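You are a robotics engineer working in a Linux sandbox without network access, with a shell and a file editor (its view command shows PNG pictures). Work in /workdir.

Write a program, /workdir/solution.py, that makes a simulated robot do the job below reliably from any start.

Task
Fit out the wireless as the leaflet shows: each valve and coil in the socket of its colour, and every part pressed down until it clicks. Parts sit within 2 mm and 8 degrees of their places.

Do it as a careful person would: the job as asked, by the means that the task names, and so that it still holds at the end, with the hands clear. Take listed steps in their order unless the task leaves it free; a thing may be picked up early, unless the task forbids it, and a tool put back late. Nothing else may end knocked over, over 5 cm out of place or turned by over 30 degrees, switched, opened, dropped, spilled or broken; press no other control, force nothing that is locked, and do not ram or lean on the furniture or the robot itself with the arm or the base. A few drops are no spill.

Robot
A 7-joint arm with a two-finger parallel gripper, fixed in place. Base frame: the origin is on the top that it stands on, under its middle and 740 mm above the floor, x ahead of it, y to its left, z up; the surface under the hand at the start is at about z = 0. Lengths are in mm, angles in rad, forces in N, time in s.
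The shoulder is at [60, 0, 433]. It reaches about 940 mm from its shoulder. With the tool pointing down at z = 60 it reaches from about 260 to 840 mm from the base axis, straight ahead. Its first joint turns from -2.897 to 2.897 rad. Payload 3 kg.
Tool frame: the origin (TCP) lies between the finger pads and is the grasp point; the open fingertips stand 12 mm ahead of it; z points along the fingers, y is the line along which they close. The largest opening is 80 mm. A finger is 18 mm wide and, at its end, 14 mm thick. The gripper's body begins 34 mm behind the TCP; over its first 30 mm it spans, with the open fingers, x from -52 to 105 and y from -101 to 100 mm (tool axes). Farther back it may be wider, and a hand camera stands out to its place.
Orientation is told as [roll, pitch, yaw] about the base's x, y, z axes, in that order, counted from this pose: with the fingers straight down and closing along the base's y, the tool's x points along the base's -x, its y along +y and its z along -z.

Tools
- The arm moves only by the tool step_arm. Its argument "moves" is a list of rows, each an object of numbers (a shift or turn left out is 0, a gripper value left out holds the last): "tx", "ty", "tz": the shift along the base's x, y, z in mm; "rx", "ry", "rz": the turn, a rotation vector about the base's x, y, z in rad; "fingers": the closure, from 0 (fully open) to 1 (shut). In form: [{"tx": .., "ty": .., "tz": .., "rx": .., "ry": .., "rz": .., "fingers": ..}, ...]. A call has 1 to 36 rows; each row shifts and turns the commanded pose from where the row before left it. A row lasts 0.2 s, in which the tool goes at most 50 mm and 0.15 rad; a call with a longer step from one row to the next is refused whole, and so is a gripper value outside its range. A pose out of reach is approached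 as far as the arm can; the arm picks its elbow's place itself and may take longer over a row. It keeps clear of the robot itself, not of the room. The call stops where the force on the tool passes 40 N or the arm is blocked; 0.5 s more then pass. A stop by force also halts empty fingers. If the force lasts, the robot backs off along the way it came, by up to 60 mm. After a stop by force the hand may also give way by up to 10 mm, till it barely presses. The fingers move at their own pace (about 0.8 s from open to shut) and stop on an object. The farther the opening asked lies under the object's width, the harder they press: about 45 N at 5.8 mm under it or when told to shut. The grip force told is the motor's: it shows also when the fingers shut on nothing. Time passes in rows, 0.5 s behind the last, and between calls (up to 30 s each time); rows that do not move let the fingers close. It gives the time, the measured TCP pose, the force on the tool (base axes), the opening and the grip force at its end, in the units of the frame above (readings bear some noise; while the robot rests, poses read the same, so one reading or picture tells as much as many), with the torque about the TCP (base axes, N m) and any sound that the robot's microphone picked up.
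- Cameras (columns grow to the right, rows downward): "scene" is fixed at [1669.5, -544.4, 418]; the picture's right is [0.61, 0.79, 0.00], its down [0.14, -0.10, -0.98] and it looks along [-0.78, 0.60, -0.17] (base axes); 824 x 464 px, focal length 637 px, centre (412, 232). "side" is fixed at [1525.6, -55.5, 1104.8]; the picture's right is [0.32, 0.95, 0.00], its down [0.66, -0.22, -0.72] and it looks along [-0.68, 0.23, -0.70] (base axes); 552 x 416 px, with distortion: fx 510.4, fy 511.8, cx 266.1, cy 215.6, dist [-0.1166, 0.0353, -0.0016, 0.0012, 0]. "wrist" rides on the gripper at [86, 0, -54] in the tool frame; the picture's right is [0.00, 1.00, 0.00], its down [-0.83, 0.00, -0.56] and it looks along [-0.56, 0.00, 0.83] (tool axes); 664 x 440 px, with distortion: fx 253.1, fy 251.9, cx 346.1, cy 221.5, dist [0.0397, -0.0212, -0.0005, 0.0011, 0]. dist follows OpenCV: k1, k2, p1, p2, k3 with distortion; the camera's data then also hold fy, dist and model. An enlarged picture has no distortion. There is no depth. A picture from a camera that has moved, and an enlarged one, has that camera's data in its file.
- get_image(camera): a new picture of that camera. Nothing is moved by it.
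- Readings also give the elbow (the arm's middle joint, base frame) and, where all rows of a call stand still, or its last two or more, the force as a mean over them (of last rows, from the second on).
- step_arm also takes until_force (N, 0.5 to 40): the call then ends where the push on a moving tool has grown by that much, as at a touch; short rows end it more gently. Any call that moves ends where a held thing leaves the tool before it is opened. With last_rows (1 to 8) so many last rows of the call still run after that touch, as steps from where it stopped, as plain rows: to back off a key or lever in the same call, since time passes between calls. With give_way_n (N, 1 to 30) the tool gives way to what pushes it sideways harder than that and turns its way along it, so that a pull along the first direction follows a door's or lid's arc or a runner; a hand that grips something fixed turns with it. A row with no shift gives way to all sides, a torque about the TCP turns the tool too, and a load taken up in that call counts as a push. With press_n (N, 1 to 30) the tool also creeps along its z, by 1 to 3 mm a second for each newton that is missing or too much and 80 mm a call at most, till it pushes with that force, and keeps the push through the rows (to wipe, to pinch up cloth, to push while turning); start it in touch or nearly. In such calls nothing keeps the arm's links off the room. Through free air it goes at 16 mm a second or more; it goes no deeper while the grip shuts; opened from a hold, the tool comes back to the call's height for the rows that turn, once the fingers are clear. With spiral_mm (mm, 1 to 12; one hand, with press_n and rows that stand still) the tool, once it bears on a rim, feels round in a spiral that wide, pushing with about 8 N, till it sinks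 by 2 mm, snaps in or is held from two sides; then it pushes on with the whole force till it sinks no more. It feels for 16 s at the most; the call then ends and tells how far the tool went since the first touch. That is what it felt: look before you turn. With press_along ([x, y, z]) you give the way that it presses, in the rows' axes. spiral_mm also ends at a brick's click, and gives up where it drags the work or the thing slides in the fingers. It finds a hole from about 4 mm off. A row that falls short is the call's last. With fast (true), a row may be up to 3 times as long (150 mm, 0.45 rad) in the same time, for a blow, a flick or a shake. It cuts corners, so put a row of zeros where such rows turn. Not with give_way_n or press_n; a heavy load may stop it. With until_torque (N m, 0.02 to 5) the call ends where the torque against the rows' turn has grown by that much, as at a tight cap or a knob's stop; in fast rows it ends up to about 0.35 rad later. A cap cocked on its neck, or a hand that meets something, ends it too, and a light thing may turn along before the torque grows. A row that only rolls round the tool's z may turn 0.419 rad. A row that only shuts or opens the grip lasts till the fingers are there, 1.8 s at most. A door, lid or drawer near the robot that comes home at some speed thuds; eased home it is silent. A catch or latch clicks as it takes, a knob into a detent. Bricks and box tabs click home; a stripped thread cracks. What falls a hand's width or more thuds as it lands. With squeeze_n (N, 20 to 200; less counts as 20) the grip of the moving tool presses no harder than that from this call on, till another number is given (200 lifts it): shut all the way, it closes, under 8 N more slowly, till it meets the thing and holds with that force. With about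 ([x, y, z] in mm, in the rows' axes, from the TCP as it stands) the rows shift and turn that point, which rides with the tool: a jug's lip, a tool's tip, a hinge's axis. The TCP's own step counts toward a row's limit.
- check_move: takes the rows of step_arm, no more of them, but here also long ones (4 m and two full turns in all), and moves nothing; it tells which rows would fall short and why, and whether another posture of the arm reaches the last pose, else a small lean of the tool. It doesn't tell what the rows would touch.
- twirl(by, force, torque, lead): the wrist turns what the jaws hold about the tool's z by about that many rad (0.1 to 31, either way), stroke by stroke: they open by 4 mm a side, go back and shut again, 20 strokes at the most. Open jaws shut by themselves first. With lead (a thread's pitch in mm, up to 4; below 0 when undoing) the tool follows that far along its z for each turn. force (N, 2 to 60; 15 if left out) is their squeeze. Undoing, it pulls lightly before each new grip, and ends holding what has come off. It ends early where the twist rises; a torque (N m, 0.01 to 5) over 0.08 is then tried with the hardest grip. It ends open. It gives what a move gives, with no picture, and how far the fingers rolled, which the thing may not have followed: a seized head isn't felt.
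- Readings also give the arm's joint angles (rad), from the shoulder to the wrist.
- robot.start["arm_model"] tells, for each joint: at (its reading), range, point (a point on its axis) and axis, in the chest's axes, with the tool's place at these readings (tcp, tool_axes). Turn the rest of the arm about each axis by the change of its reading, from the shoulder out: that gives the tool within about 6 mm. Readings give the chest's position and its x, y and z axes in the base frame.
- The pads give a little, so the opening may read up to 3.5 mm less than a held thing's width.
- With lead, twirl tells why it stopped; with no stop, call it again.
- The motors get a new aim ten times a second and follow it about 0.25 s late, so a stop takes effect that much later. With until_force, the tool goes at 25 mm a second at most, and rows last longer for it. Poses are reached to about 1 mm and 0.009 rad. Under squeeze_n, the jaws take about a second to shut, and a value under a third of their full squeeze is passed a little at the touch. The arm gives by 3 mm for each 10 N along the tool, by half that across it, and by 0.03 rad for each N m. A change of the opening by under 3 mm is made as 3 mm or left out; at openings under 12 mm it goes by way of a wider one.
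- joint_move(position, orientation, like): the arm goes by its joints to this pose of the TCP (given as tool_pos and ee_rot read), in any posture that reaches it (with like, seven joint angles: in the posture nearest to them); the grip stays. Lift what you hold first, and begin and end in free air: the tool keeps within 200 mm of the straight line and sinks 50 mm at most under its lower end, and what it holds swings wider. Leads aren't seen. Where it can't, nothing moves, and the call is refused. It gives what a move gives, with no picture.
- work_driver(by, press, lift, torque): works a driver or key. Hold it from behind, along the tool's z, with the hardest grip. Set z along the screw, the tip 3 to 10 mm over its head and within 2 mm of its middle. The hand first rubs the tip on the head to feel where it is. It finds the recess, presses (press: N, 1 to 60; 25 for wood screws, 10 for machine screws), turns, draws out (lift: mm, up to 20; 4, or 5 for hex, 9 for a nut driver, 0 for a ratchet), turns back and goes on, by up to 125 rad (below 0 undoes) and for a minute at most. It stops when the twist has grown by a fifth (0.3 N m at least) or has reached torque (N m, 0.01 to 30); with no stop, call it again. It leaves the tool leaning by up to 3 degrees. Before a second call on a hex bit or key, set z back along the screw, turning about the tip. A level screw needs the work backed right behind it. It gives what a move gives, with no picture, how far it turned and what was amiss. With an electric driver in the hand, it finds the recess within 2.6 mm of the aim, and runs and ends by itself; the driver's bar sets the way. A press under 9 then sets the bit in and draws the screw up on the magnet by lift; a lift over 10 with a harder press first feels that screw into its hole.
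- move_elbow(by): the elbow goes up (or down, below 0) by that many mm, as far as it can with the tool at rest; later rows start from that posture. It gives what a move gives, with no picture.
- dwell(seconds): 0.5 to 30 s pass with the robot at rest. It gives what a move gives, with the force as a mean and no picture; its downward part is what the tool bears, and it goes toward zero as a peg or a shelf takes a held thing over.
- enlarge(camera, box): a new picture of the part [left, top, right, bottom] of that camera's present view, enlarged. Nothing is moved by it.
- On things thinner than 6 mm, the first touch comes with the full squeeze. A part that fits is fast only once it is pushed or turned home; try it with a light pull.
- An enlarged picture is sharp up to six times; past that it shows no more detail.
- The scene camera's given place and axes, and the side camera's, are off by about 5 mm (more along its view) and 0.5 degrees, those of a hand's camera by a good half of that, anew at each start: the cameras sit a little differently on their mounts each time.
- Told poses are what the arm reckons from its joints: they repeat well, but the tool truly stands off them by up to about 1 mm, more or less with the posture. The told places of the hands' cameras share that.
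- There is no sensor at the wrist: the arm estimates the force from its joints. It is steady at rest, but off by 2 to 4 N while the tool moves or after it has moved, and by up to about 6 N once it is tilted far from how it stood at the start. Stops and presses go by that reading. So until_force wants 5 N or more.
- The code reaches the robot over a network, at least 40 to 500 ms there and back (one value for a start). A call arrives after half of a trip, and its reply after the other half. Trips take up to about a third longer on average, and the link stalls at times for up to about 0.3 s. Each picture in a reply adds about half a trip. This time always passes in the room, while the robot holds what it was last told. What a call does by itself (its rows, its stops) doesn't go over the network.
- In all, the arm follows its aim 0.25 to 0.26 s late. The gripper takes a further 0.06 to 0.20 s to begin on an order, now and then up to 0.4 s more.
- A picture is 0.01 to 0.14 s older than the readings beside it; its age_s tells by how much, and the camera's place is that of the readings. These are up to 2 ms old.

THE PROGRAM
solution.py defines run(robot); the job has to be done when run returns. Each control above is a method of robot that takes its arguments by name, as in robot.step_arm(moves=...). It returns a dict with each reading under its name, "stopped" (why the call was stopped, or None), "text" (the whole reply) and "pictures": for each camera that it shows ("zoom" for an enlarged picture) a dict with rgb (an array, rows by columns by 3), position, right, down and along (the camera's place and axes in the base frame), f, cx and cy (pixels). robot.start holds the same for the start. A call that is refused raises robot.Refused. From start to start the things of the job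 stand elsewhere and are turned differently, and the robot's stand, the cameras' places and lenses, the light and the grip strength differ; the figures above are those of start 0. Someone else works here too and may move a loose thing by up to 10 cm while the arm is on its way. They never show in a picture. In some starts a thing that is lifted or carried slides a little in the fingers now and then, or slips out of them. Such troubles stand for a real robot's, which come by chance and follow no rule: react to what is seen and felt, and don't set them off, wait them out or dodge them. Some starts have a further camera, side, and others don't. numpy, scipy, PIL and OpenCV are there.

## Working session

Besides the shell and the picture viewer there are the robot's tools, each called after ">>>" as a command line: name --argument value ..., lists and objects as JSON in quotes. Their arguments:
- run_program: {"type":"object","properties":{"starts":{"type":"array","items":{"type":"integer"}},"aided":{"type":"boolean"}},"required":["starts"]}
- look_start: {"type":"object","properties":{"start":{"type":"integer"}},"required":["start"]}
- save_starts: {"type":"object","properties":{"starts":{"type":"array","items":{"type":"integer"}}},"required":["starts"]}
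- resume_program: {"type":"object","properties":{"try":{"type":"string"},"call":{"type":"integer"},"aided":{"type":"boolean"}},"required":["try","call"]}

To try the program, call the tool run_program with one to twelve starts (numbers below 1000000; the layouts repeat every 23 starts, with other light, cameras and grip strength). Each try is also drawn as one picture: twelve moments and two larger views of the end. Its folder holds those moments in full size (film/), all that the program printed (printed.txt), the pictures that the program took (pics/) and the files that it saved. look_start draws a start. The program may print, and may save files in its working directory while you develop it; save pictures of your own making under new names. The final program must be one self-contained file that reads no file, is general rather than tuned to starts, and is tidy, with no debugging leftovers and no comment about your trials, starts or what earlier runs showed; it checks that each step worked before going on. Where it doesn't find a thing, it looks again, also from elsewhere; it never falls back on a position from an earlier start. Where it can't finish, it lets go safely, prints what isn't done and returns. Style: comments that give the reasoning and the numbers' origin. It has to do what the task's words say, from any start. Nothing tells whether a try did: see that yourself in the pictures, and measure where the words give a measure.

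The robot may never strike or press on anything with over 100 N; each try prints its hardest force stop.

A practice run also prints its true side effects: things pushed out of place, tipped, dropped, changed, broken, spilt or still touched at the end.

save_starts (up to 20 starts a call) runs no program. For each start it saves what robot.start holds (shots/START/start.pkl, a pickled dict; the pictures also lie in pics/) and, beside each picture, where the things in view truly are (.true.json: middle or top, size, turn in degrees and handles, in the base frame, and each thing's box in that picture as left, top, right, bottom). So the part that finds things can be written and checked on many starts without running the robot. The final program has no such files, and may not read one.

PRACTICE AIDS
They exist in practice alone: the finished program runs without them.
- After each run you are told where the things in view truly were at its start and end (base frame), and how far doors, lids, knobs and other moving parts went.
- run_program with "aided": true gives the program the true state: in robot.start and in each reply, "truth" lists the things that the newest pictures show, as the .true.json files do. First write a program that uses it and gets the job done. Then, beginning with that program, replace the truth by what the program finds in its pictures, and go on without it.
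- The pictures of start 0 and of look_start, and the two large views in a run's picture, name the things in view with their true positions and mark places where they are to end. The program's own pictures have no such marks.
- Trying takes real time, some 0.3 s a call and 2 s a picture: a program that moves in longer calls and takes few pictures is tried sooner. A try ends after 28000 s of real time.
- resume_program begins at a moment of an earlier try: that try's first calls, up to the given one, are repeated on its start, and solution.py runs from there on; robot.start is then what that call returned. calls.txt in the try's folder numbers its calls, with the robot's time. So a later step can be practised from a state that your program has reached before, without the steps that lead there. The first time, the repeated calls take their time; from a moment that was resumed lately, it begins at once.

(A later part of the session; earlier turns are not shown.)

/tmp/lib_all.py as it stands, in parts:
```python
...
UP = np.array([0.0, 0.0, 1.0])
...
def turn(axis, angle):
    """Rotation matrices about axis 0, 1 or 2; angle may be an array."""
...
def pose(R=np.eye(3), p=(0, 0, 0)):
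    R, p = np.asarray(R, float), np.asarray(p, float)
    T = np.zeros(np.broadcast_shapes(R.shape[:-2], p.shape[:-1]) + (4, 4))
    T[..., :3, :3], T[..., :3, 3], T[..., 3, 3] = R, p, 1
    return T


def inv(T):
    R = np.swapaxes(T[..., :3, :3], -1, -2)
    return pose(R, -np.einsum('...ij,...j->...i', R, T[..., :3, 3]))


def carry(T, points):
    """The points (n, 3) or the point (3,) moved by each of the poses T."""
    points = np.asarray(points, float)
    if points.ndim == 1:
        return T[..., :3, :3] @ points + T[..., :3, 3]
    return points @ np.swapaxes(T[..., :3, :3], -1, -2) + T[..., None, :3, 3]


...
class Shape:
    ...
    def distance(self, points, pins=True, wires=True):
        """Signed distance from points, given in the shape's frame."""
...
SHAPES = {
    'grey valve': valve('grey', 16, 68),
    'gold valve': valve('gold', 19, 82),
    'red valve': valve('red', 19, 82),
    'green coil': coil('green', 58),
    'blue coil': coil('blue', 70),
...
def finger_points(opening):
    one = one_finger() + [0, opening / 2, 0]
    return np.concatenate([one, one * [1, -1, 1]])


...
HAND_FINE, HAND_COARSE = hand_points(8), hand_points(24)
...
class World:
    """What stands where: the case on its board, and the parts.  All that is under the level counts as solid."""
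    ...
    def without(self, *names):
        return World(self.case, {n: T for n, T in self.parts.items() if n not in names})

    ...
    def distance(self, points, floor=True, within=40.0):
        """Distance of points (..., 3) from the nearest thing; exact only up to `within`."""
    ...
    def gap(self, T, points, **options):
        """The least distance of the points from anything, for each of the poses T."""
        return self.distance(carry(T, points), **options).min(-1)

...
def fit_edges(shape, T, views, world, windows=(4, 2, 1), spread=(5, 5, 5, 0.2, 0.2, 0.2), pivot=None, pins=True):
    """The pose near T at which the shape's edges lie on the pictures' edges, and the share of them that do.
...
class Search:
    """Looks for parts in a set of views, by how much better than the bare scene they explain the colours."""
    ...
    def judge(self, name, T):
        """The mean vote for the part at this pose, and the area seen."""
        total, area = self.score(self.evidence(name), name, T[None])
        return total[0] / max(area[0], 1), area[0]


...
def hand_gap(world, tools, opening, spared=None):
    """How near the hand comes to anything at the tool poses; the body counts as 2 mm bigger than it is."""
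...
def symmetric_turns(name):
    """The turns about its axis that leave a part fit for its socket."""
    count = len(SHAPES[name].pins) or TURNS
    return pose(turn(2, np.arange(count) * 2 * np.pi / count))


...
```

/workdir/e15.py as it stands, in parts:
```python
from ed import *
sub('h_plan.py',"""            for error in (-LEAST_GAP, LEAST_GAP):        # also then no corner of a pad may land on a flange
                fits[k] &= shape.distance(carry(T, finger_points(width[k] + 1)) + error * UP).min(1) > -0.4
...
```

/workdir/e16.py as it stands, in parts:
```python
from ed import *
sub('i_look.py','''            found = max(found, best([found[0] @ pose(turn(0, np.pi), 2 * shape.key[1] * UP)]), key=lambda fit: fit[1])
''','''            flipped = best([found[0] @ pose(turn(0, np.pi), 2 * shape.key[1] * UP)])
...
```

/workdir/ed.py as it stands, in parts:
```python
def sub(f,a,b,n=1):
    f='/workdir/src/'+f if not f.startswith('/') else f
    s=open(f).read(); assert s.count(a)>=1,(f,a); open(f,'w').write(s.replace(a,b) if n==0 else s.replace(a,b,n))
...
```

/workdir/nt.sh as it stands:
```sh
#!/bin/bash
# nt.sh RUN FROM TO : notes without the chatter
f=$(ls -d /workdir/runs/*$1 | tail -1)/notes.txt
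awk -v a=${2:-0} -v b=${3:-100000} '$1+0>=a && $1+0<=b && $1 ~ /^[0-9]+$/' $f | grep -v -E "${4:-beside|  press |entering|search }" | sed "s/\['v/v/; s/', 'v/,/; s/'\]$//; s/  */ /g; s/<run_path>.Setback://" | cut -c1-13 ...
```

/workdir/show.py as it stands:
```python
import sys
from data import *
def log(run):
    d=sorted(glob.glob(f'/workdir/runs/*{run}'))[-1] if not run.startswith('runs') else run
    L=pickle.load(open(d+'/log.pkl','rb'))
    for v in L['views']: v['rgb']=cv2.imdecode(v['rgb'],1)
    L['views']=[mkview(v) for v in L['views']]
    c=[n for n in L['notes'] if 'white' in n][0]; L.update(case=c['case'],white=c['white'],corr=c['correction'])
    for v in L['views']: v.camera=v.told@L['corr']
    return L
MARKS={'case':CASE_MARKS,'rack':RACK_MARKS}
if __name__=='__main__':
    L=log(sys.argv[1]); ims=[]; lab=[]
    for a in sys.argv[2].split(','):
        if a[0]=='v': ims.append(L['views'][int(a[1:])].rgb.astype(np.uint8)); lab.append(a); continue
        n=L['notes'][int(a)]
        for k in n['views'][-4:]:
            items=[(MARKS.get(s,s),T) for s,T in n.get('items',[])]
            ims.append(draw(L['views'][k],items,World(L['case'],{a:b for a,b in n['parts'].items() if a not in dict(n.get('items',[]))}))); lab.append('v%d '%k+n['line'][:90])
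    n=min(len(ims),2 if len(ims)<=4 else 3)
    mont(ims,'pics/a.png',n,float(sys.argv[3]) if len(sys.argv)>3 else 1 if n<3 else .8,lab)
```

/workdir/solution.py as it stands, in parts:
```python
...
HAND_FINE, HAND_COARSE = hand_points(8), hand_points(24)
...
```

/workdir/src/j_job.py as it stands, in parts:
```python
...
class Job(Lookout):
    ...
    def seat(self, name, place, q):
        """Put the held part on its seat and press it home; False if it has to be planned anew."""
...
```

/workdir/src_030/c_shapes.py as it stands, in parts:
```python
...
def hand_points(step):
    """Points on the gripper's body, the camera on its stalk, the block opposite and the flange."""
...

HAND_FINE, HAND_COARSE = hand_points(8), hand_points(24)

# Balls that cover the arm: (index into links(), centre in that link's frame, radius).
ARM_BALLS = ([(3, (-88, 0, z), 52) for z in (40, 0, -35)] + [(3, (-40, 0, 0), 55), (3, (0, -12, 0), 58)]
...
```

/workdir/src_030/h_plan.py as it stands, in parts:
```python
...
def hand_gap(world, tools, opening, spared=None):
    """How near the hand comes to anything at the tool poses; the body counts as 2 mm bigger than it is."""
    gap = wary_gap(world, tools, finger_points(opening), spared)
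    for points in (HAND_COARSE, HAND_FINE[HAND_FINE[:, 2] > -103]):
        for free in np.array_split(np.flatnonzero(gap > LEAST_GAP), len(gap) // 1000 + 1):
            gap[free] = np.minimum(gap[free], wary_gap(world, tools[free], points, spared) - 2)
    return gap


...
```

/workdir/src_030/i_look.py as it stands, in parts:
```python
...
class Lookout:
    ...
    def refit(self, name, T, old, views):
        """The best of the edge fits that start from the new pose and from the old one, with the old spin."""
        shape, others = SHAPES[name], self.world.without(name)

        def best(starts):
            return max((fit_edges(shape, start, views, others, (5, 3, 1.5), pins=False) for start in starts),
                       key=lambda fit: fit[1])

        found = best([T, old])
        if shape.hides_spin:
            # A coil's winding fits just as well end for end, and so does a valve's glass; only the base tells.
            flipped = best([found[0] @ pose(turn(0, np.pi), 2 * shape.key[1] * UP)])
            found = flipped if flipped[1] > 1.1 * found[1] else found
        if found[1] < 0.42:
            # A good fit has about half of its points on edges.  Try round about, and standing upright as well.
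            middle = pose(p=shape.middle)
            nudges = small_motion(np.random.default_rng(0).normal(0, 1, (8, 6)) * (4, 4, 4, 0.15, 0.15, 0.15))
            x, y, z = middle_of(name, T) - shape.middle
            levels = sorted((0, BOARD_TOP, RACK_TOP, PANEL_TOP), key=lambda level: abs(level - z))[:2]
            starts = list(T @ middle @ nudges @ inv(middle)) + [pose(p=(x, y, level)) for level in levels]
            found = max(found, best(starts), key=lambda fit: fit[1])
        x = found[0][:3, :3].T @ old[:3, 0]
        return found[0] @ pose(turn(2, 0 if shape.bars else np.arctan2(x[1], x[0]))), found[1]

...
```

>>> run_program --starts '[11512,11513,11514,11515,11516,11517,11518,11519,11520,11521,11522,11533]'

```text
start 11512: the program ran to its end; ended at 808 s after 460 calls; force stops 0; side effects: none; picture: runs/039_start11512/film.png
truly, at the start (base frame, mm): grey radio valve middle [538.0, 77.0, 19.0], turned -87.0 degrees; gold radio valve middle [525.0, 14.0, 19.0], turned -2.0 degrees; red radio valve middle [626.0, 279.0, 60.0], turned 45.0 degrees; green tuning coil middle [618.0, 160.0, 23.0], turned -91.0 degrees; blue tuning coil middle [685.0, 301.0, 29.0], turned -158.0 degrees; frame aerial middle [653.0, 442.0, 22.0], turned -129.0 degrees; screening can middle [293.0, 28.0, 36.0], turned 123.0 degrees; tuning knob middle [247.0, 136.0, 24.0], turned -41.0 degrees; wireless case middle [392.0, 286.0, 46.0], turned 45.0 degrees; beige work board middle [438.0, 240.0, 12.0], turned 45.0 degrees
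truly, at the end (base frame, mm): grey radio valve middle [296.0, 244.0, 109.0], turned 45.0 degrees; gold radio valve middle [346.0, 294.0, 116.0], turned -45.0 degrees; red radio valve middle [393.0, 340.0, 116.0], turned 134.0 degrees; green tuning coil middle [352.0, 189.0, 104.0], turned 45.0 degrees; blue tuning coil middle [401.0, 239.0, 110.0], turned 45.0 degrees; frame aerial middle [440.0, 388.0, 142.0], turned -134.0 degrees; screening can middle [296.0, 244.0, 115.0], turned -31.0 degrees; tuning knob middle [470.0, 308.0, 82.0], turned -43.0 degrees; wireless case middle [393.0, 287.0, 46.0], turned 45.0 degrees; beige work board middle [438.0, 241.0, 12.0], turned 45.0 degrees
All parts are seated and have clicked.
seated 8 setbacks 0 sim 808 real 1528 cpu 214 views 130

start 11513: the program ran to its end; ended at 1197 s after 558 calls; force stops 0; side effects: none; picture: runs/039_start11513/film.png
truly, at the start (base frame, mm): grey radio valve middle [465.0, -30.0, 26.0], turned 154.0 degrees; gold radio valve middle [731.0, 23.0, 19.0], turned -65.0 degrees; red radio valve middle [654.0, 249.0, 29.0], turned -141.0 degrees; green tuning coil middle [573.0, 228.0, 37.0], turned -135.0 degrees; blue tuning coil middle [558.0, 25.0, 19.0], turned -22.0 degrees; frame aerial middle [671.0, 388.0, 16.0], turned 35.0 degrees; screening can middle [285.0, -44.0, 36.0], turned 88.0 degrees; tuning knob middle [246.0, 82.0, 24.0], turned 47.0 degrees; beige work board middle [438.0, 170.0, 12.0], turned 45.0 degrees; wireless case middle [392.0, 216.0, 46.0], turned 45.0 degrees
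truly, at the end (base frame, mm): grey radio valve middle [297.0, 174.0, 109.0], turned 135.0 degrees; gold radio valve middle [346.0, 223.0, 116.0], turned -46.0 degrees; red radio valve middle [393.0, 270.0, 116.0], turned 44.0 degrees; green tuning coil middle [352.0, 118.0, 104.0], turned -134.0 degrees; blue tuning coil middle [401.0, 168.0, 110.0], turned 46.0 degrees; frame aerial middle [440.0, 317.0, 142.0], turned -136.0 degrees; screening can middle [297.0, 174.0, 115.0], turned 145.0 degrees; tuning knob middle [471.0, 237.0, 82.0], turned -23.0 degrees; wireless case middle [393.0, 216.0, 46.0], turned 45.0 degrees; beige work board middle [439.0, 170.0, 12.0], turned 45.0 degrees
Setback: the knob left the fingers
Setback: the red valve left the fingers
All parts are seated and have clicked.
seated 8 setbacks 2 sim 1196 real 1907 cpu 261 views 160

start 11514: the program ran to its end; ended at 853 s after 425 calls; force stops 0; side effects: none; picture: runs/039_start11514/film.png
truly, at the start (base frame, mm): grey radio valve middle [432.0, -108.0, 26.0], turned -22.0 degrees; gold radio valve middle [762.0, 301.0, 29.0], turned 177.0 degrees; red radio valve middle [729.0, 255.0, 29.0], turned -146.0 degrees; green tuning coil middle [688.0, -95.0, 19.0], turned -50.0 degrees; blue tuning coil middle [698.0, 84.0, 23.0], turned 10.0 degrees; frame aerial middle [724.0, 359.0, 25.0], turned -78.0 degrees; screening can middle [368.0, 32.0, 36.0], turned 127.0 degrees; tuning knob middle [297.0, -38.0, 24.0], turned -161.0 degrees; wireless case middle [463.0, 216.0, 46.0], turned 45.0 degrees; beige work board middle [509.0, 170.0, 12.0], turned 45.0 degrees
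truly, at the end (base frame, mm): grey radio valve middle [367.0, 174.0, 109.0], turned 45.0 degrees; gold radio valve middle [417.0, 224.0, 116.0], turned 134.0 degrees; red radio valve middle [464.0, 270.0, 116.0], turned 135.0 degrees; green tuning coil middle [422.0, 119.0, 104.0], turned -135.0 degrees; blue tuning coil middle [472.0, 168.0, 110.0], turned 45.0 degrees; frame aerial middle [511.0, 317.0, 142.0], turned -135.0 degrees; screening can middle [367.0, 174.0, 115.0], turned 124.0 degrees; tuning knob middle [541.0, 237.0, 82.0], turned 74.0 degrees; wireless case middle [464.0, 216.0, 46.0], turned 45.0 degrees; beige work board middle [509.0, 170.0, 12.0], turned 45.0 degrees
All parts are seated and have clicked.
seated 8 setbacks 0 sim 852 real 1520 cpu 189 views 119

start 11515: the program ran to its end; ended at 998 s after 536 calls; force stops 0; side effects: none; picture: runs/039_start11515/film.png
truly, at the start (base frame, mm): grey radio valve middle [254.0, 261.0, 26.0], turned -91.0 degrees; gold radio valve middle [287.0, 623.0, 29.0], turned 178.0 degrees; red radio valve middle [246.0, 714.0, 29.0], turned 102.0 degrees; green tuning coil middle [331.0, 509.0, 19.0], turned -49.0 degrees; blue tuning coil middle [415.0, 485.0, 19.0], turned 47.0 degrees; frame aerial middle [186.0, 783.0, 18.0], turned -131.0 degrees; screening can middle [177.0, 274.0, 36.0], turned -167.0 degrees; tuning knob middle [45.0, 245.0, 24.0], turned 90.0 degrees
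truly, at the end (base frame, mm): grey radio valve middle [37.0, 382.0, 109.0], turned 90.0 degrees; gold radio valve middle [37.0, 453.0, 116.0], turned 0.0 degrees; red radio valve middle [38.0, 519.0, 116.0], turned 0.0 degrees; green tuning coil middle [115.0, 382.0, 104.0], turned 90.0 degrees; blue tuning coil middle [115.0, 452.0, 110.0], turned 89.0 degrees; frame aerial middle [37.0, 585.0, 142.0], turned -90.0 degrees; screening can middle [37.0, 382.0, 115.0], turned 174.0 degrees; tuning knob middle [115.0, 550.0, 82.0], turned -15.0 degrees; wireless case middle [75.0, 480.0, 46.0], turned 90.0 degrees; beige work board middle [140.0, 480.0, 12.0], turned 90.0 degrees
Setback: no place to set the aerial down
All parts are seated and have clicked.
seated 8 setbacks 1 sim 998 real 1693 cpu 228 views 156

start 11516: the program ran to its end; ended at 1158 s after 539 calls; force stops 0; side effects: none; picture: runs/039_start11516/film.png
truly, at the start (base frame, mm): grey radio valve middle [403.0, 315.0, 17.0], turned 142.0 degrees; gold radio valve middle [447.0, 346.0, 22.0], turned 131.0 degrees; red radio valve middle [287.0, 74.0, 29.0], turned 29.0 degrees; green tuning coil middle [351.0, 198.0, 29.0], turned -50.0 degrees; blue tuning coil middle [602.0, 399.0, 29.0], turned 131.0 degrees; frame aerial middle [296.0, -57.0, 20.0], turned 30.0 degrees; screening can middle [717.0, 308.0, 36.0], turned -27.0 degrees; tuning knob middle [749.0, 248.0, 24.0], turned -135.0 degrees; wireless leaflet middle [442.0, -300.0, 133.0], turned -135.0 degrees; wireless case middle [562.0, 103.0, 46.0], turned -135.0 degrees; beige work board middle [516.0, 149.0, 12.0], turned -135.0 degrees
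truly, at the end (base frame, mm): grey radio valve middle [658.0, 145.0, 109.0], turned -45.0 degrees; gold radio valve middle [609.0, 96.0, 116.0], turned -135.0 degrees; red radio valve middle [563.0, 49.0, 116.0], turned 135.0 degrees; green tuning coil middle [603.0, 200.0, 104.0], turned -135.0 degrees; blue tuning coil middle [554.0, 151.0, 110.0], turned -135.0 degrees; frame aerial middle [515.0, 2.0, 142.0], turned 45.0 degrees; screening can middle [658.0, 145.0, 115.0], turned -46.0 degrees; tuning knob middle [485.0, 82.0, 82.0], turned -71.0 degrees; wireless case middle [562.0, 103.0, 46.0], turned -135.0 degrees; beige work board middle [516.0, 149.0, 12.0], turned -135.0 degrees
Setback: the red valve left the fingers
Setback: the red valve left the fingers
All parts are seated and have clicked.
seated 8 setbacks 2 sim 1158 real 1821 cpu 270 views 155

start 11517: the program ran to its end; ended at 728 s after 392 calls; force stops 0; side effects: none; picture: runs/039_start11517/film.png
truly, at the start (base frame, mm): grey radio valve middle [386.0, 66.0, 50.0], turned -102.0 degrees; gold radio valve middle [418.0, 9.0, 19.0], turned -37.0 degrees; red radio valve middle [691.0, 111.0, 29.0], turned 170.0 degrees; green tuning coil middle [229.0, 54.0, 29.0], turned 108.0 degrees; blue tuning coil middle [606.0, 12.0, 21.0], turned -63.0 degrees; frame aerial middle [780.0, 162.0, 18.0], turned 143.0 degrees; screening can middle [248.0, 165.0, 36.0], turned 82.0 degrees; tuning knob middle [245.0, 305.0, 24.0], turned 0.0 degrees; beige work board middle [480.0, 210.0, 12.0], turned 0.0 degrees; wireless case middle [480.0, 275.0, 46.0], turned 0.0 degrees
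truly, at the end (base frame, mm): grey radio valve middle [383.0, 314.0, 109.0], turned -90.0 degrees; gold radio valve middle [453.0, 313.0, 116.0], turned 1.0 degrees; red radio valve middle [518.0, 314.0, 116.0], turned -90.0 degrees; green tuning coil middle [382.0, 236.0, 104.0], turned -180.0 degrees; blue tuning coil middle [452.0, 236.0, 110.0], turned 0.0 degrees; frame aerial middle [585.0, 314.0, 142.0], turned 180.0 degrees; screening can middle [382.0, 314.0, 115.0], turned 36.0 degrees; tuning knob middle [550.0, 236.0, 82.0], turned 169.0 degrees; wireless case middle [480.0, 276.0, 46.0], turned 0.0 degrees; beige work board middle [480.0, 210.0, 12.0], turned 0.0 degrees
All parts are seated and have clicked.
seated 8 setbacks 0 sim 727 real 1365 cpu 169 views 112

start 11518: the program ran to its end; ended at 842 s after 441 calls; force stops 0; side effects: none; picture: runs/039_start11518/film.png
truly, at the start (base frame, mm): grey radio valve middle [516.0, -102.0, 16.0], turned -177.0 degrees; gold radio valve middle [551.0, 74.0, 29.0], turned 138.0 degrees; red radio valve middle [633.0, 274.0, 29.0], turned 64.0 degrees; green tuning coil middle [358.0, -69.0, 29.0], turned -148.0 degrees; blue tuning coil middle [709.0, 237.0, 29.0], turned -57.0 degrees; frame aerial middle [654.0, 373.0, 22.0], turned -128.0 degrees; screening can middle [273.0, 32.0, 36.0], turned -157.0 degrees; tuning knob middle [267.0, -70.0, 24.0], turned -140.0 degrees; wireless case middle [392.0, 216.0, 46.0], turned 45.0 degrees; beige work board middle [438.0, 170.0, 12.0], turned 45.0 degrees
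truly, at the end (base frame, mm): grey radio valve middle [296.0, 173.0, 109.0], turned 135.0 degrees; gold radio valve middle [346.0, 222.0, 116.0], turned -45.0 degrees; red radio valve middle [392.0, 269.0, 116.0], turned 135.0 degrees; green tuning coil middle [352.0, 118.0, 104.0], turned 46.0 degrees; blue tuning coil middle [401.0, 167.0, 110.0], turned 44.0 degrees; frame aerial middle [440.0, 317.0, 142.0], turned -135.0 degrees; screening can middle [296.0, 173.0, 115.0], turned 10.0 degrees; tuning knob middle [470.0, 237.0, 82.0], turned 145.0 degrees; wireless case middle [393.0, 215.0, 46.0], turned 45.0 degrees; beige work board middle [438.0, 170.0, 12.0], turned 45.0 degrees
Setback: the blue coil keeps sliding in the fingers
All parts are seated and have clicked.
seated 8 setbacks 1 sim 842 real 1539 cpu 182 views 123

start 11519: the program ran to its end; ended at 863 s after 450 calls; force stops 0; side effects: none; picture: runs/039_start11519/film.png
truly, at the start (base frame, mm): grey radio valve middle [514.0, -47.0, 26.0], turned -8.0 degrees; gold radio valve middle [573.0, 7.0, 29.0], turned 98.0 degrees; red radio valve middle [671.0, 265.0, 29.0], turned 90.0 degrees; green tuning coil middle [378.0, -78.0, 29.0], turned -179.0 degrees; blue tuning coil middle [767.0, 238.0, 29.0], turned 0.0 degrees; frame aerial middle [735.0, 353.0, 25.0], turned -84.0 degrees; screening can middle [315.0, -7.0, 36.0], turned 81.0 degrees; tuning knob middle [334.0, 76.0, 24.0], turned 33.0 degrees; wireless case middle [463.0, 216.0, 46.0], turned 45.0 degrees; beige work board middle [509.0, 170.0, 12.0], turned 45.0 degrees
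truly, at the end (base frame, mm): grey radio valve middle [368.0, 173.0, 109.0], turned -135.0 degrees; gold radio valve middle [417.0, 223.0, 116.0], turned 45.0 degrees; red radio valve middle [464.0, 269.0, 116.0], turned 135.0 degrees; green tuning coil middle [422.0, 118.0, 104.0], turned -135.0 degrees; blue tuning coil middle [472.0, 168.0, 110.0], turned 45.0 degrees; frame aerial middle [511.0, 317.0, 142.0], turned -135.0 degrees; screening can middle [367.0, 173.0, 115.0], turned 68.0 degrees; tuning knob middle [541.0, 237.0, 82.0], turned 133.0 degrees; wireless case middle [464.0, 216.0, 46.0], turned 45.0 degrees; beige work board middle [509.0, 170.0, 12.0], turned 45.0 degrees
Setback: the grey valve left the fingers
All parts are seated and have clicked.
seated 8 setbacks 1 sim 863 real 1536 cpu 208 views 131

start 11520: the program ran to its end; ended at 1176 s after 582 calls; force stops 0; side effects: none; picture: runs/039_start11520/film.png
truly, at the start (base frame, mm): grey radio valve middle [425.0, -329.0, 20.0], turned -124.0 degrees; gold radio valve middle [610.0, -295.0, 29.0], turned 100.0 degrees; red radio valve middle [757.0, -228.0, 29.0], turned -177.0 degrees; green tuning coil middle [355.0, -186.0, 29.0], turned 75.0 degrees; blue tuning coil middle [340.0, -377.0, 19.0], turned -112.0 degrees; frame aerial middle [748.0, -145.0, 29.0], turned -83.0 degrees; screening can middle [249.0, -178.0, 36.0], turned -18.0 degrees; tuning knob middle [245.0, -45.0, 24.0], turned 0.0 degrees; wireless case middle [480.0, -75.0, 46.0], turned 0.0 degrees; beige work board middle [480.0, -140.0, 12.0], turned 0.0 degrees
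truly, at the end (base frame, mm): grey radio valve middle [382.0, -37.0, 109.0], turned 90.0 degrees; gold radio valve middle [453.0, -37.0, 116.0], turned -90.0 degrees; red radio valve middle [518.0, -37.0, 116.0], turned -180.0 degrees; green tuning coil middle [382.0, -115.0, 104.0], turned 180.0 degrees; blue tuning coil middle [452.0, -115.0, 110.0], turned 180.0 degrees; frame aerial middle [585.0, -37.0, 142.0], turned -1.0 degrees; screening can middle [382.0, -37.0, 115.0], turned 91.0 degrees; tuning knob middle [550.0, -115.0, 82.0], turned -100.0 degrees; wireless case middle [480.0, -75.0, 46.0], turned 0.0 degrees; beige work board middle [480.0, -140.0, 12.0], turned 0.0 degrees
All parts are seated and have clicked.
seated 8 setbacks 0 sim 1175 real 1968 cpu 230 views 158

start 11521: the program ran to its end; ended at 853 s after 445 calls; force stops 0; side effects: none; picture: runs/039_start11521/film.png
truly, at the start (base frame, mm): grey radio valve middle [438.0, 480.0, 16.0], turned -154.0 degrees; gold radio valve middle [434.0, 542.0, 21.0], turned 72.0 degrees; red radio valve middle [299.0, 633.0, 29.0], turned 98.0 degrees; green tuning coil middle [446.0, 352.0, 19.0], turned -119.0 degrees; blue tuning coil middle [439.0, 419.0, 19.0], turned 31.0 degrees; frame aerial middle [259.0, 731.0, 23.0], turned 36.0 degrees; screening can middle [280.0, 141.0, 36.0], turned 60.0 degrees; tuning knob middle [226.0, 237.0, 24.0], turned -104.0 degrees; wireless case middle [175.0, 430.0, 46.0], turned 90.0 degrees; beige work board middle [240.0, 430.0, 12.0], turned 90.0 degrees
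truly, at the end (base frame, mm): grey radio valve middle [137.0, 332.0, 109.0], turned 179.0 degrees; gold radio valve middle [137.0, 402.0, 116.0], turned 90.0 degrees; red radio valve middle [137.0, 469.0, 116.0], turned -180.0 degrees; green tuning coil middle [215.0, 332.0, 104.0], turned 90.0 degrees; blue tuning coil middle [215.0, 402.0, 110.0], turned -90.0 degrees; frame aerial middle [137.0, 535.0, 142.0], turned -90.0 degrees; screening can middle [137.0, 332.0, 115.0], turned -4.0 degrees; tuning knob middle [215.0, 500.0, 82.0], turned -43.0 degrees; wireless case middle [175.0, 430.0, 46.0], turned 90.0 degrees; beige work board middle [240.0, 430.0, 12.0], turned 90.0 degrees
All parts are seated and have clicked.
seated 8 setbacks 0 sim 852 real 1525 cpu 200 views 129

start 11522: the program ran to its end; ended at 1020 s after 515 calls; force stops 0; side effects: none; picture: runs/039_start11522/film.png
truly, at the start (base frame, mm): grey radio valve middle [114.0, 318.0, 17.0], turned 102.0 degrees; gold radio valve middle [121.0, 395.0, 22.0], turned -99.0 degrees; red radio valve middle [273.0, 267.0, 29.0], turned -8.0 degrees; green tuning coil middle [141.0, 618.0, 28.0], turned -166.0 degrees; blue tuning coil middle [255.0, 531.0, 29.0], turned -29.0 degrees; frame aerial middle [290.0, 175.0, 86.0], turned -90.0 degrees; screening can middle [266.0, 685.0, 36.0], turned -87.0 degrees; tuning knob middle [347.0, 654.0, 24.0], turned 75.0 degrees; wireless case middle [375.0, 420.0, 46.0], turned -90.0 degrees; beige work board middle [310.0, 420.0, 12.0], turned -90.0 degrees
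truly, at the end (base frame, mm): grey radio valve middle [413.0, 518.0, 109.0], turned 0.0 degrees; gold radio valve middle [413.0, 448.0, 116.0], turned -90.0 degrees; red radio valve middle [413.0, 382.0, 116.0], turned 0.0 degrees; green tuning coil middle [335.0, 518.0, 104.0], turned 90.0 degrees; blue tuning coil middle [335.0, 448.0, 110.0], turned -90.0 degrees; frame aerial middle [413.0, 315.0, 142.0], turned 90.0 degrees; screening can middle [413.0, 518.0, 115.0], turned -103.0 degrees; tuning knob middle [335.0, 350.0, 82.0], turned -125.0 degrees; wireless case middle [375.0, 420.0, 46.0], turned -90.0 degrees; beige work board middle [310.0, 420.0, 12.0], turned -90.0 degrees
Setback: the can does not go over the valve
All parts are seated and have clicked.
seated 8 setbacks 1 sim 1020 real 1764 cpu 249 views 144

start 11533: the program ran to its end; ended at 840 s after 439 calls; force stops 0; side effects: none; picture: runs/039_start11533/film.png
truly, at the start (base frame, mm): grey radio valve middle [226.0, -392.0, 26.0], turned -179.0 degrees; gold radio valve middle [202.0, -310.0, 29.0], turned 67.0 degrees; red radio valve middle [715.0, -358.0, 29.0], turned -42.0 degrees; green tuning coil middle [346.0, -423.0, 19.0], turned 0.0 degrees; blue tuning coil middle [537.0, -445.0, 19.0], turned -45.0 degrees; frame aerial middle [437.0, -266.0, 63.0], turned -2.0 degrees; screening can middle [194.0, -238.0, 35.0], turned 80.0 degrees; tuning knob middle [280.0, -236.0, 24.0], turned 126.0 degrees
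truly, at the end (base frame, mm): grey radio valve middle [382.0, -137.0, 109.0], turned -90.0 degrees; gold radio valve middle [453.0, -137.0, 116.0], turned 0.0 degrees; red radio valve middle [519.0, -137.0, 116.0], turned -90.0 degrees; green tuning coil middle [382.0, -215.0, 104.0], turned 0.0 degrees; blue tuning coil middle [452.0, -215.0, 110.0], turned 0.0 degrees; frame aerial middle [585.0, -137.0, 142.0], turned 0.0 degrees; screening can middle [382.0, -137.0, 115.0], turned -81.0 degrees; tuning knob middle [550.0, -215.0, 82.0], turned -101.0 degrees; wireless case middle [480.0, -175.0, 46.0], turned 0.0 degrees; beige work board middle [480.0, -240.0, 12.0], turned 0.0 degrees
Setback: the aerial left the fingers
All parts are seated and have clicked.
seated 8 setbacks 1 sim 840 real 1512 cpu 191 views 127
```

```bash
cd /workdir; X='beside|  press |entering|search |spin|outside|check|arrive'; for s in 11533 11515 11518 11522; do echo "--- $s"; ./nt.sh 039_start$s 0 10000 "$X" | grep -B14 -A3 SETBACK; done
```

```text
--- 11533
135 t405 held red valve 0.60 True 1.76 h39 a46 t55 v57,58
136 t405 seat costs 1.06 
139 t417 held red valve 0.60 True 1.27 h40 a46 t59 v59,60
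140 t417 sight 0.57 [-0.3 -0.08 0.4 ] v61
142 t423 touched [ 0.19 -0.12 4.1 ] [ 1.1 0.5 -8.3] 
143 t423 in red valve [0, 0] 0 [-0.31 0.11] [-0.54 0.09] False 
151 t430 pressed red valve True [0.54 0.07 0.09] [-0.8 -1.8 -4.8] 
153 t434 == next aerial [] 
155 t449 inspect aerial 2.03 44.65 0.49 1.65 v63,64
158 t449 grip aerial 7.05 h38 a55 t-0 7.60 
160 t463 before aerial 27.60 0.43 2.65 [-0.9 0.53 0.66] 1.28 v65
161 t467 at grip [-0.37 -0.26 0.48] [ 0. -0. -0.] [ 2.2 0.9 -0.5] 
162 t469 gripped 8.00 7.60 [ 2.6 0.4 -0.3] 33.00 
163 t470 stopped stopped in row 1: the held thing left the tool; the commanded pose is now the measured one take move 
164 t471 !! SETBACK <run_path>.Dropped: the aerial left the fingers 
166 t513 inspect aerial 2.09 46.01 0.51 0.73 v72,73
167 t513 == next aerial [] 
168 t526 inspect aerial 1.90 41.82 0.51 0.29 v74,75
--- 11515
190 t624 seat costs 0.51 
194 t633 held red valve 0.53 True 2.69 h45 a46 t69 v90,91
195 t633 sight 0.40 [-0.4 0.3 -0.36] v92
197 t640 touched [ 0.12 -0.67 4.5 ] [ 0.1 1.7 -6. ] 
198 t640 in red valve [0, 0] 0 [0.25 0.26] [0.83 0.62] False 
207 t648 pressed red valve True [ 0.03 -0.42 0.06] [-1.9 2.6 -1.3] 
209 t652 == next aerial [] 
211 t664 inspect aerial 2.05 54.22 0.48 0.96 v94,95
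212 t664 grip aerial 17.70 h7 a130 t-10 32.00 
214 t670 before aerial 52.00 0.56 0.60 [-1.1 0.04 -0.5 ] 1.61 v96
215 t674 at grip [0.48 0.01 0.37] [-0. -0. -0.] [-2.2 -0.6 -0.4] 
216 t676 gripped 30.70 32.00 [-2.1 -0.3 -0.2] 37.80 
217 t679 held aerial 0.26 True 18.61 h8 a138 t-13 v97,98
218 t679 seat costs inf 
219 t679 !! SETBACK  no place to set the aerial down 
220 t681 held aerial 0.29 True 1.55 h7 a138 t-10 v99,100
221 t681 held aerial 0.30 True 1.10 h7 a138 t-10 v101,102
222 t681 held aerial 0.30 True 1.17 h7 a138 t-10 v103,104
--- 11518
213 t644 before blue coil 58.00 0.69 1.95 [ 0.33 0.48 -0.18] 0.70 v85
214 t649 at grip [ 0.14 -0.14 0.34] [ 0. 0. -0.] [-0.2 2.5 -0.3] 
215 t650 gripped 36.70 38.00 [-0.3 2.1 -0.2] 31.90 
217 t653 held blue coil 0.58 True 0.61 h70 a50 t95 v86,87
218 t653 seat costs 1.92 
222 t662 held blue coil 0.63 True 1.29 h71 a50 t92 v88,89
223 t664 seat costs 2.94 
226 t666 held blue coil 0.64 True 1.14 h71 a50 t92 v90,91
227 t668 seat costs 3.32 
230 t670 held blue coil 0.65 True 1.01 h71 a50 t92 v92,93
231 t672 seat costs 3.49 
234 t675 held blue coil 0.66 True 1.40 h71 a50 t91 v94,95
235 t677 seat costs 3.56 
238 t679 held blue coil 0.64 True 1.23 h71 a50 t92 v96,97
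239 t681 !! SETBACK  the blue coil keeps sliding in the fingers 
241 t681 held blue coil 0.64 True 0.49 h71 a50 t92 v98,99
242 t681 park blue coil [ -80. -105. 24.] [0. 0. 1.] 
245 t692 held blue coil 0.58 True 1.13 h71 a50 t92 v100,101
--- 11522
82 t323 inspect can 2.24 68.36 0.33 3.37 v44,45
84 t338 inspect blue coil 2.09 44.60 0.60 35.17 v46,47
86 t351 inspect blue coil 2.14 43.53 0.64 0.30 v48,49
90 t362 inspect green coil 1.91 41.73 0.65 38.94 v50,51
94 t377 inspect green coil 1.88 40.93 0.67 0.17 v52,53
96 t377 grip can 2.85 h42 a70 t90 51.00 
98 t389 before can 71.00 0.35 2.45 [ 0.32 -0.21 -2.69] 2.72 v54
99 t393 at grip [-0.03 -0.02 0.06] [ 0. 0. -0.] [ 2.7 -0.7 1.8] 
100 t395 gripped 50.20 51.00 [ 2.8 -0.9 1.7] 32.10 
101 t398 held can 0.19 False 2.47 h42 a71 t90 v55,56
102 t398 seat costs 0.87 
103 t398 escape can [ 1.02 1.13 0.51 1.27 -0.53 1.18 0.3 ] [ 0.59 0.96 0.12 1.36 0.87 1.66 -2.41] 
104 t401 swing can [ 0.98 1.01 0.57 1.33 -0.51 1.26 0.3 ] [ 0.59 0.96 0.12 1.36 0.87 1.66 -2.41] 
106 t412 held can 0.24 False 4.67 h41 a75 t90 v57,58
107 t414 !! SETBACK  the can does not go over the valve 
108 t416 held can 0.26 False 11.84 h54 a73 t90 v59,60
109 t416 park can [ -34.77 -286.69 25.5 ] [-0.5 0.87 0. ] 
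110 t416 escape can [ 0.54 0.99 0.2 1.34 0.83 1.66 -2.38] [ 1.7 0.73 0.01 2.07 -0.19 0.62 -0.19] 
```

```bash
cd /workdir; python show.py 039_start11522 82,98,101,106,108 0.8; cp pics/a.png pics/c.png; python show.py 039_start11533 155,160,166; ./nt.sh 039_start11515 222 245 'beside|  press |entering|search |spin|outside|check|arrive'
```

```text
222 t681 held aerial 0.30 True 1.17 h7 a138 t-10 v103,104
223 t681 held aerial 0.29 True 2.09 h7 a139 t-10 v105,106
224 t695 == next aerial [] 
227 t708 inspect aerial 2.10 54.46 0.48 15.51 v107,108
228 t708 grip aerial 17.79 h7 a-130 t170 32.00 
230 t719 before aerial 52.00 0.37 2.55 [-0.66 0.04 -0.41] 1.19 v109
231 t724 at grip [0.42 0.93 0.67] [0. 0. 0.] [-1.2 0.9 0.3] 
232 t725 gripped 30.60 32.00 [-1.8 0.5 -0.2] 38.00 
233 t728 held aerial 0.30 True 1.85 h7 a-131 t170 v110,111
234 t728 seat costs inf 
235 t728 park aerial [-174.96 -346.66 27.73] [-0.99 0. -0.1 ] 
237 t740 held aerial 0.30 True 0.52 h6 a-130 t169 v112,113
238 t749 == next aerial [] 
240 t761 inspect aerial 1.78 53.64 0.47 10.48 v114,115
241 t761 grip aerial 9.60 h38 a-80 t180 7.60 
243 t770 before aerial 27.60 0.44 1.96 [ 0.54 -0.63 -0.32] 1.37 v116
244 t774 at grip [ 0.39 -0.37 0.26] [ 0. -0. 0.01] [-1. -1.9 0.4] 
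245 t775 gripped 7.30 7.60 [-1. -1.9 0.5] 38.10 
```

View /workdir/pics/c.png

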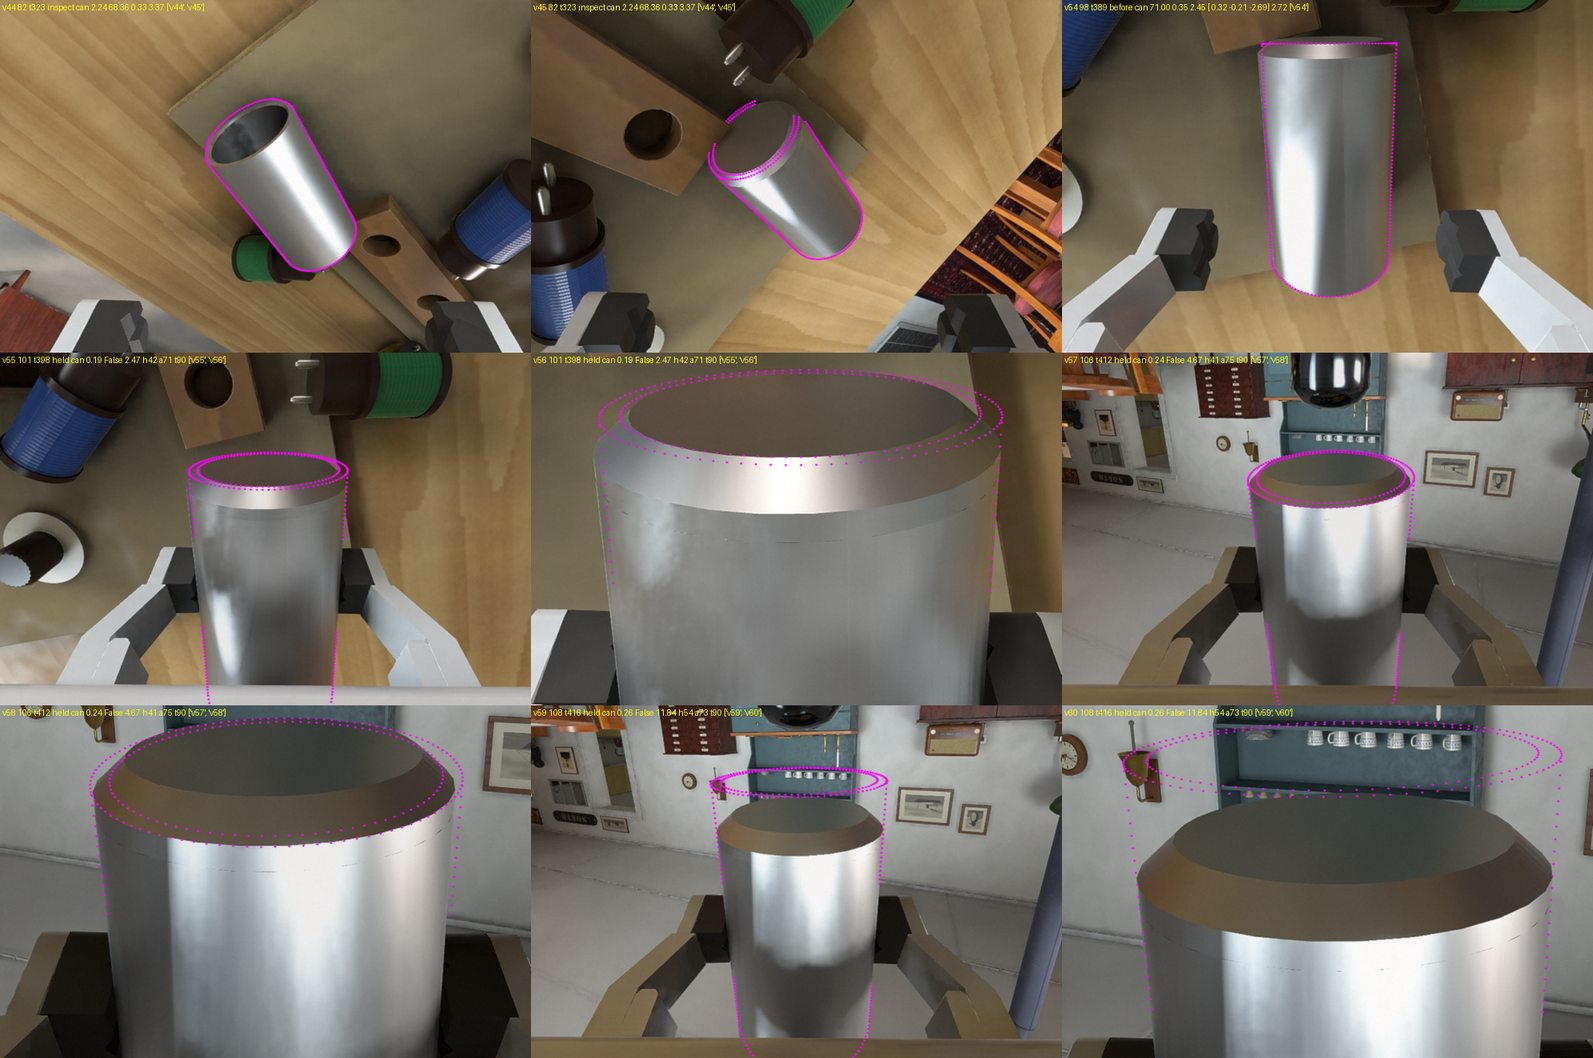

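View /workdir/pics/a.png

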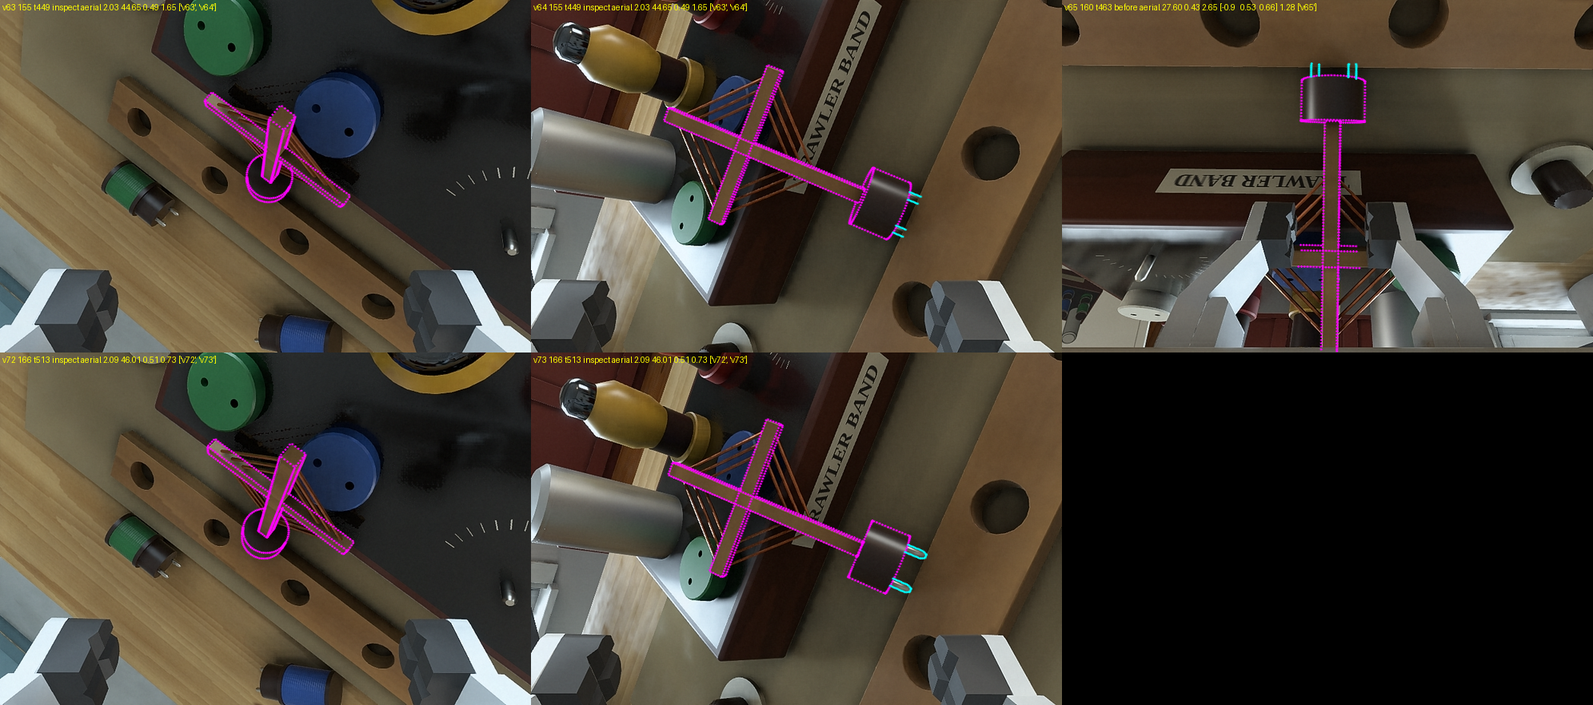

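```bash
cd /workdir; cat > t53.py <<'EOF'
import os; os.environ['OMP_NUM_THREADS']=os.environ['OPENBLAS_NUM_THREADS']='1'
from show import *
out=[]
for d in sorted(glob.glob('runs/02[789]_*')+glob.glob('runs/039_*'))[int(sys.argv[1])::2]:
    L=log(d); shape=SHAPES['can']
    for n in L['notes']:
        w=n['line'].split()
        if w[2]=='inspect' and w[3]=='can':
            name,T=n['items'][0]; V=[L['views'][k] for k in n['views']]; W=World(L['case'],n['parts']).without(name)
            a=fit_edges(shape,T,V,W,(5,3,1.5),pins=False); b=fit_edges(shape,T@pose(turn(0,np.pi),92*UP),V,W,(5,3,1.5),pins=False)
            a2=fit_edges(shape,a[0],V,W,(1,),pins=False); b2=fit_edges(shape,b[0],V,W,(1,),pins=False)
            S=Search(V,World(L['case'],n['parts']),L['white'])
            print('%.2f'%(b[1]/a[1]),'%.2f'%(b2[1]/a2[1]),'%.2f %.2f'%(a[1],b[1]),'votes %.2f %.2f'%(S.judge(name,a[0])[0],S.judge(name,b[0])[0]),'z %.1f'%T[2,2],d[5:],w[0],flush=True)
EOF
(python t53.py 0 > o1.txt &  python t53.py 1 > o2.txt; wait); cat o1.txt o2.txt | sort -n | awk 'NR%8==0' ; echo; cat o1.txt o2.txt | sort -n | tail -14; cat o1.txt o2.txt | wc -l
python - <<'EOF'
from show import *
L=log('039_start11518')
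for k in (222,226,230):
    n=L['notes'][k+1]; W=World(L['case'],n['parts']); name='blue coil'
    for place in W.seat(name)@symmetric_turns(name):
        T=place@inv(n['in_hand']); d=W.distance(carry(T,HAND_FINE))
        print(k,d.min(),HAND_FINE[d.argmin()],W.gap(T,finger_points(41.7)),hand_gap(W,T[None],43.7))
EOF
```

```text
0.59 0.60 0.56 0.33 votes 2.25 2.04 z -0.0 027_start4606 76
0.65 0.72 0.58 0.38 votes 2.28 1.77 z 0.0 029_start9202 19
0.67 0.61 0.60 0.41 votes 2.15 1.43 z -0.0 028_start6916 70
0.68 0.63 0.59 0.40 votes 1.88 1.18 z -0.0 039_start11533 24
0.69 0.67 0.60 0.41 votes 2.02 1.42 z -0.0 029_start9208 69
0.70 0.75 0.57 0.40 votes 2.02 1.32 z -0.0 029_start9201 113
0.71 0.75 0.59 0.42 votes 2.25 1.78 z -0.0 027_start4604 20
0.73 0.76 0.49 0.36 votes 2.52 1.94 z -0.0 028_start6917 18
0.80 0.84 0.55 0.44 votes 2.33 1.85 z -0.0 039_start11520 124
0.84 0.89 0.58 0.49 votes 2.15 1.51 z -0.0 027_start4622 102
0.86 0.92 0.60 0.51 votes 2.08 1.63 z -0.0 028_start6912 71
0.90 1.16 0.54 0.49 votes 2.32 1.83 z 0.0 029_start6902 18
0.97 1.01 0.52 0.51 votes 2.01 1.69 z 0.0 029_start6919 59

0.90 1.16 0.54 0.49 votes 2.32 1.83 z 0.0 029_start6902 18
0.91 0.93 0.57 0.52 votes 2.26 1.56 z -0.0 029_start9201 26
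0.91 0.95 0.56 0.52 votes 2.24 1.52 z -0.0 029_start9201 19
0.91 0.97 0.54 0.49 votes 2.35 1.87 z 0.0 029_start6902 58
0.92 0.96 0.53 0.49 votes 2.06 1.58 z -0.0 029_start6921 18
0.92 0.96 0.55 0.50 votes 1.69 1.30 z -0.0 027_start4601 20
0.92 1.13 0.54 0.50 votes 2.33 1.81 z 0.0 028_start6902 17
0.94 1.09 0.47 0.44 votes 2.60 1.76 z -0.0 028_start6909 21
0.97 1.01 0.52 0.51 votes 2.01 1.69 z 0.0 029_start6919 59
0.98 1.01 0.44 0.43 votes 2.68 2.63 z 0.0 039_start11522 28
0.99 1.06 0.53 0.53 votes 1.92 1.64 z 0.0 029_start6919 19
1.00 0.95 0.40 0.40 votes 2.11 1.60 z 0.0 039_start11521 20
1.12 1.07 0.22 0.24 votes 0.41 0.35 z 0.0 039_start11522 21
1.44 1.32 0.33 0.47 votes 2.26 2.25 z 0.0 039_start11522 82
109
222 1.0 [ 21.77777778  70.61538462 -41.55555556] 21.36001 [-0.5422621]
222 -1.8426024 [  38.          -74.66666667 -142.        ] 24.378525 [3.4886246]
226 0.75 [ 21.77777778  70.61538462 -41.55555556] 21.36001 [-0.32294905]
226 -2.0825424 [  38.          -74.66666667 -142.        ] 24.531868 [3.255949]
230 0.75 [ 21.77777778  70.61538462 -41.55555556] 21.36001 [-0.25]
230 -1.905254 [  38.          -74.66666667 -142.        ] 24.531868 [3.153882]
```

```bash
cd /workdir; cat > /tmp/e3.py <<'EOF'
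from ed import *
sub('i_look.py',"""        if shape.hides_spin:
            # A coil's winding fits just as well end for end, and so does a valve's glass; only the base tells.
""","""        if shape.hides_spin or name == 'can':
            # A coil's winding, a valve's glass and the can's wall fit just as well end for end; only the ends tell.
""")
sub('h_plan.py',"for points in (HAND_COARSE, HAND_FINE[HAND_FINE[:, 2] > -103]):","for points in (HAND_COARSE, HAND_FINE):")
EOF
PYTHONPATH=. python /tmp/e3.py; grep -n -- "-103" src/*.py; python build.py final; awk 'length>120' solution.py; python - <<'EOF'
import runpy
g=runpy.run_path('solution.py'); H=g['HAND_FINE']; print(len(H),(H[:,2]>-103).sum())
EOF
```

```text
src/c_shapes.py:328:        hand = carry(frames[-1], np.concatenate([HAND_COARSE[HAND_COARSE[:, 2] > -103][::2], held]))
src/h_plan.py:41:        points = np.concatenate([finger_points(opening), HAND_COARSE[HAND_COARSE[:, 2] > -103]])
src/h_plan.py:80:                fits[k] &= shape.distance(carry(T, HAND_FINE[HAND_FINE[:, 2] > -103])).min(1) > 3
2647 lines
1259 972
```

```bash
cd /workdir; cat > /tmp/e4.py <<'EOF'
from ed import *
sub('c_shapes.py',"HAND_COARSE[HAND_COARSE[:, 2] > -103][::2]","BODY_COARSE[::2]")
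sub('h_plan.py',"HAND_COARSE[HAND_COARSE[:, 2] > -103]","BODY_COARSE")
sub('h_plan.py',"HAND_FINE[HAND_FINE[:, 2] > -103]","BODY_FINE")
sub('c_shapes.py',"""HAND_FINE, HAND_COARSE = hand_points(8), hand_points(24)
""","""HAND_FINE, HAND_COARSE = hand_points(8), hand_points(24)
BODY_FINE, BODY_COARSE = [points[points[:, 2] > -103] for points in (HAND_FINE, HAND_COARSE)]     # without the flange
""")
EOF
PYTHONPATH=. python /tmp/e4.py; python build.py final; awk 'length>120' solution.py; python -c "
import runpy; g=runpy.run_path('solution.py'); print(len(g['BODY_FINE']), len(g['grips_of']('can').tools))"; cp solution.py solution_040.py; rm -rf src_040; cp -r src src_040
```

```text
2648 lines
972 291
```

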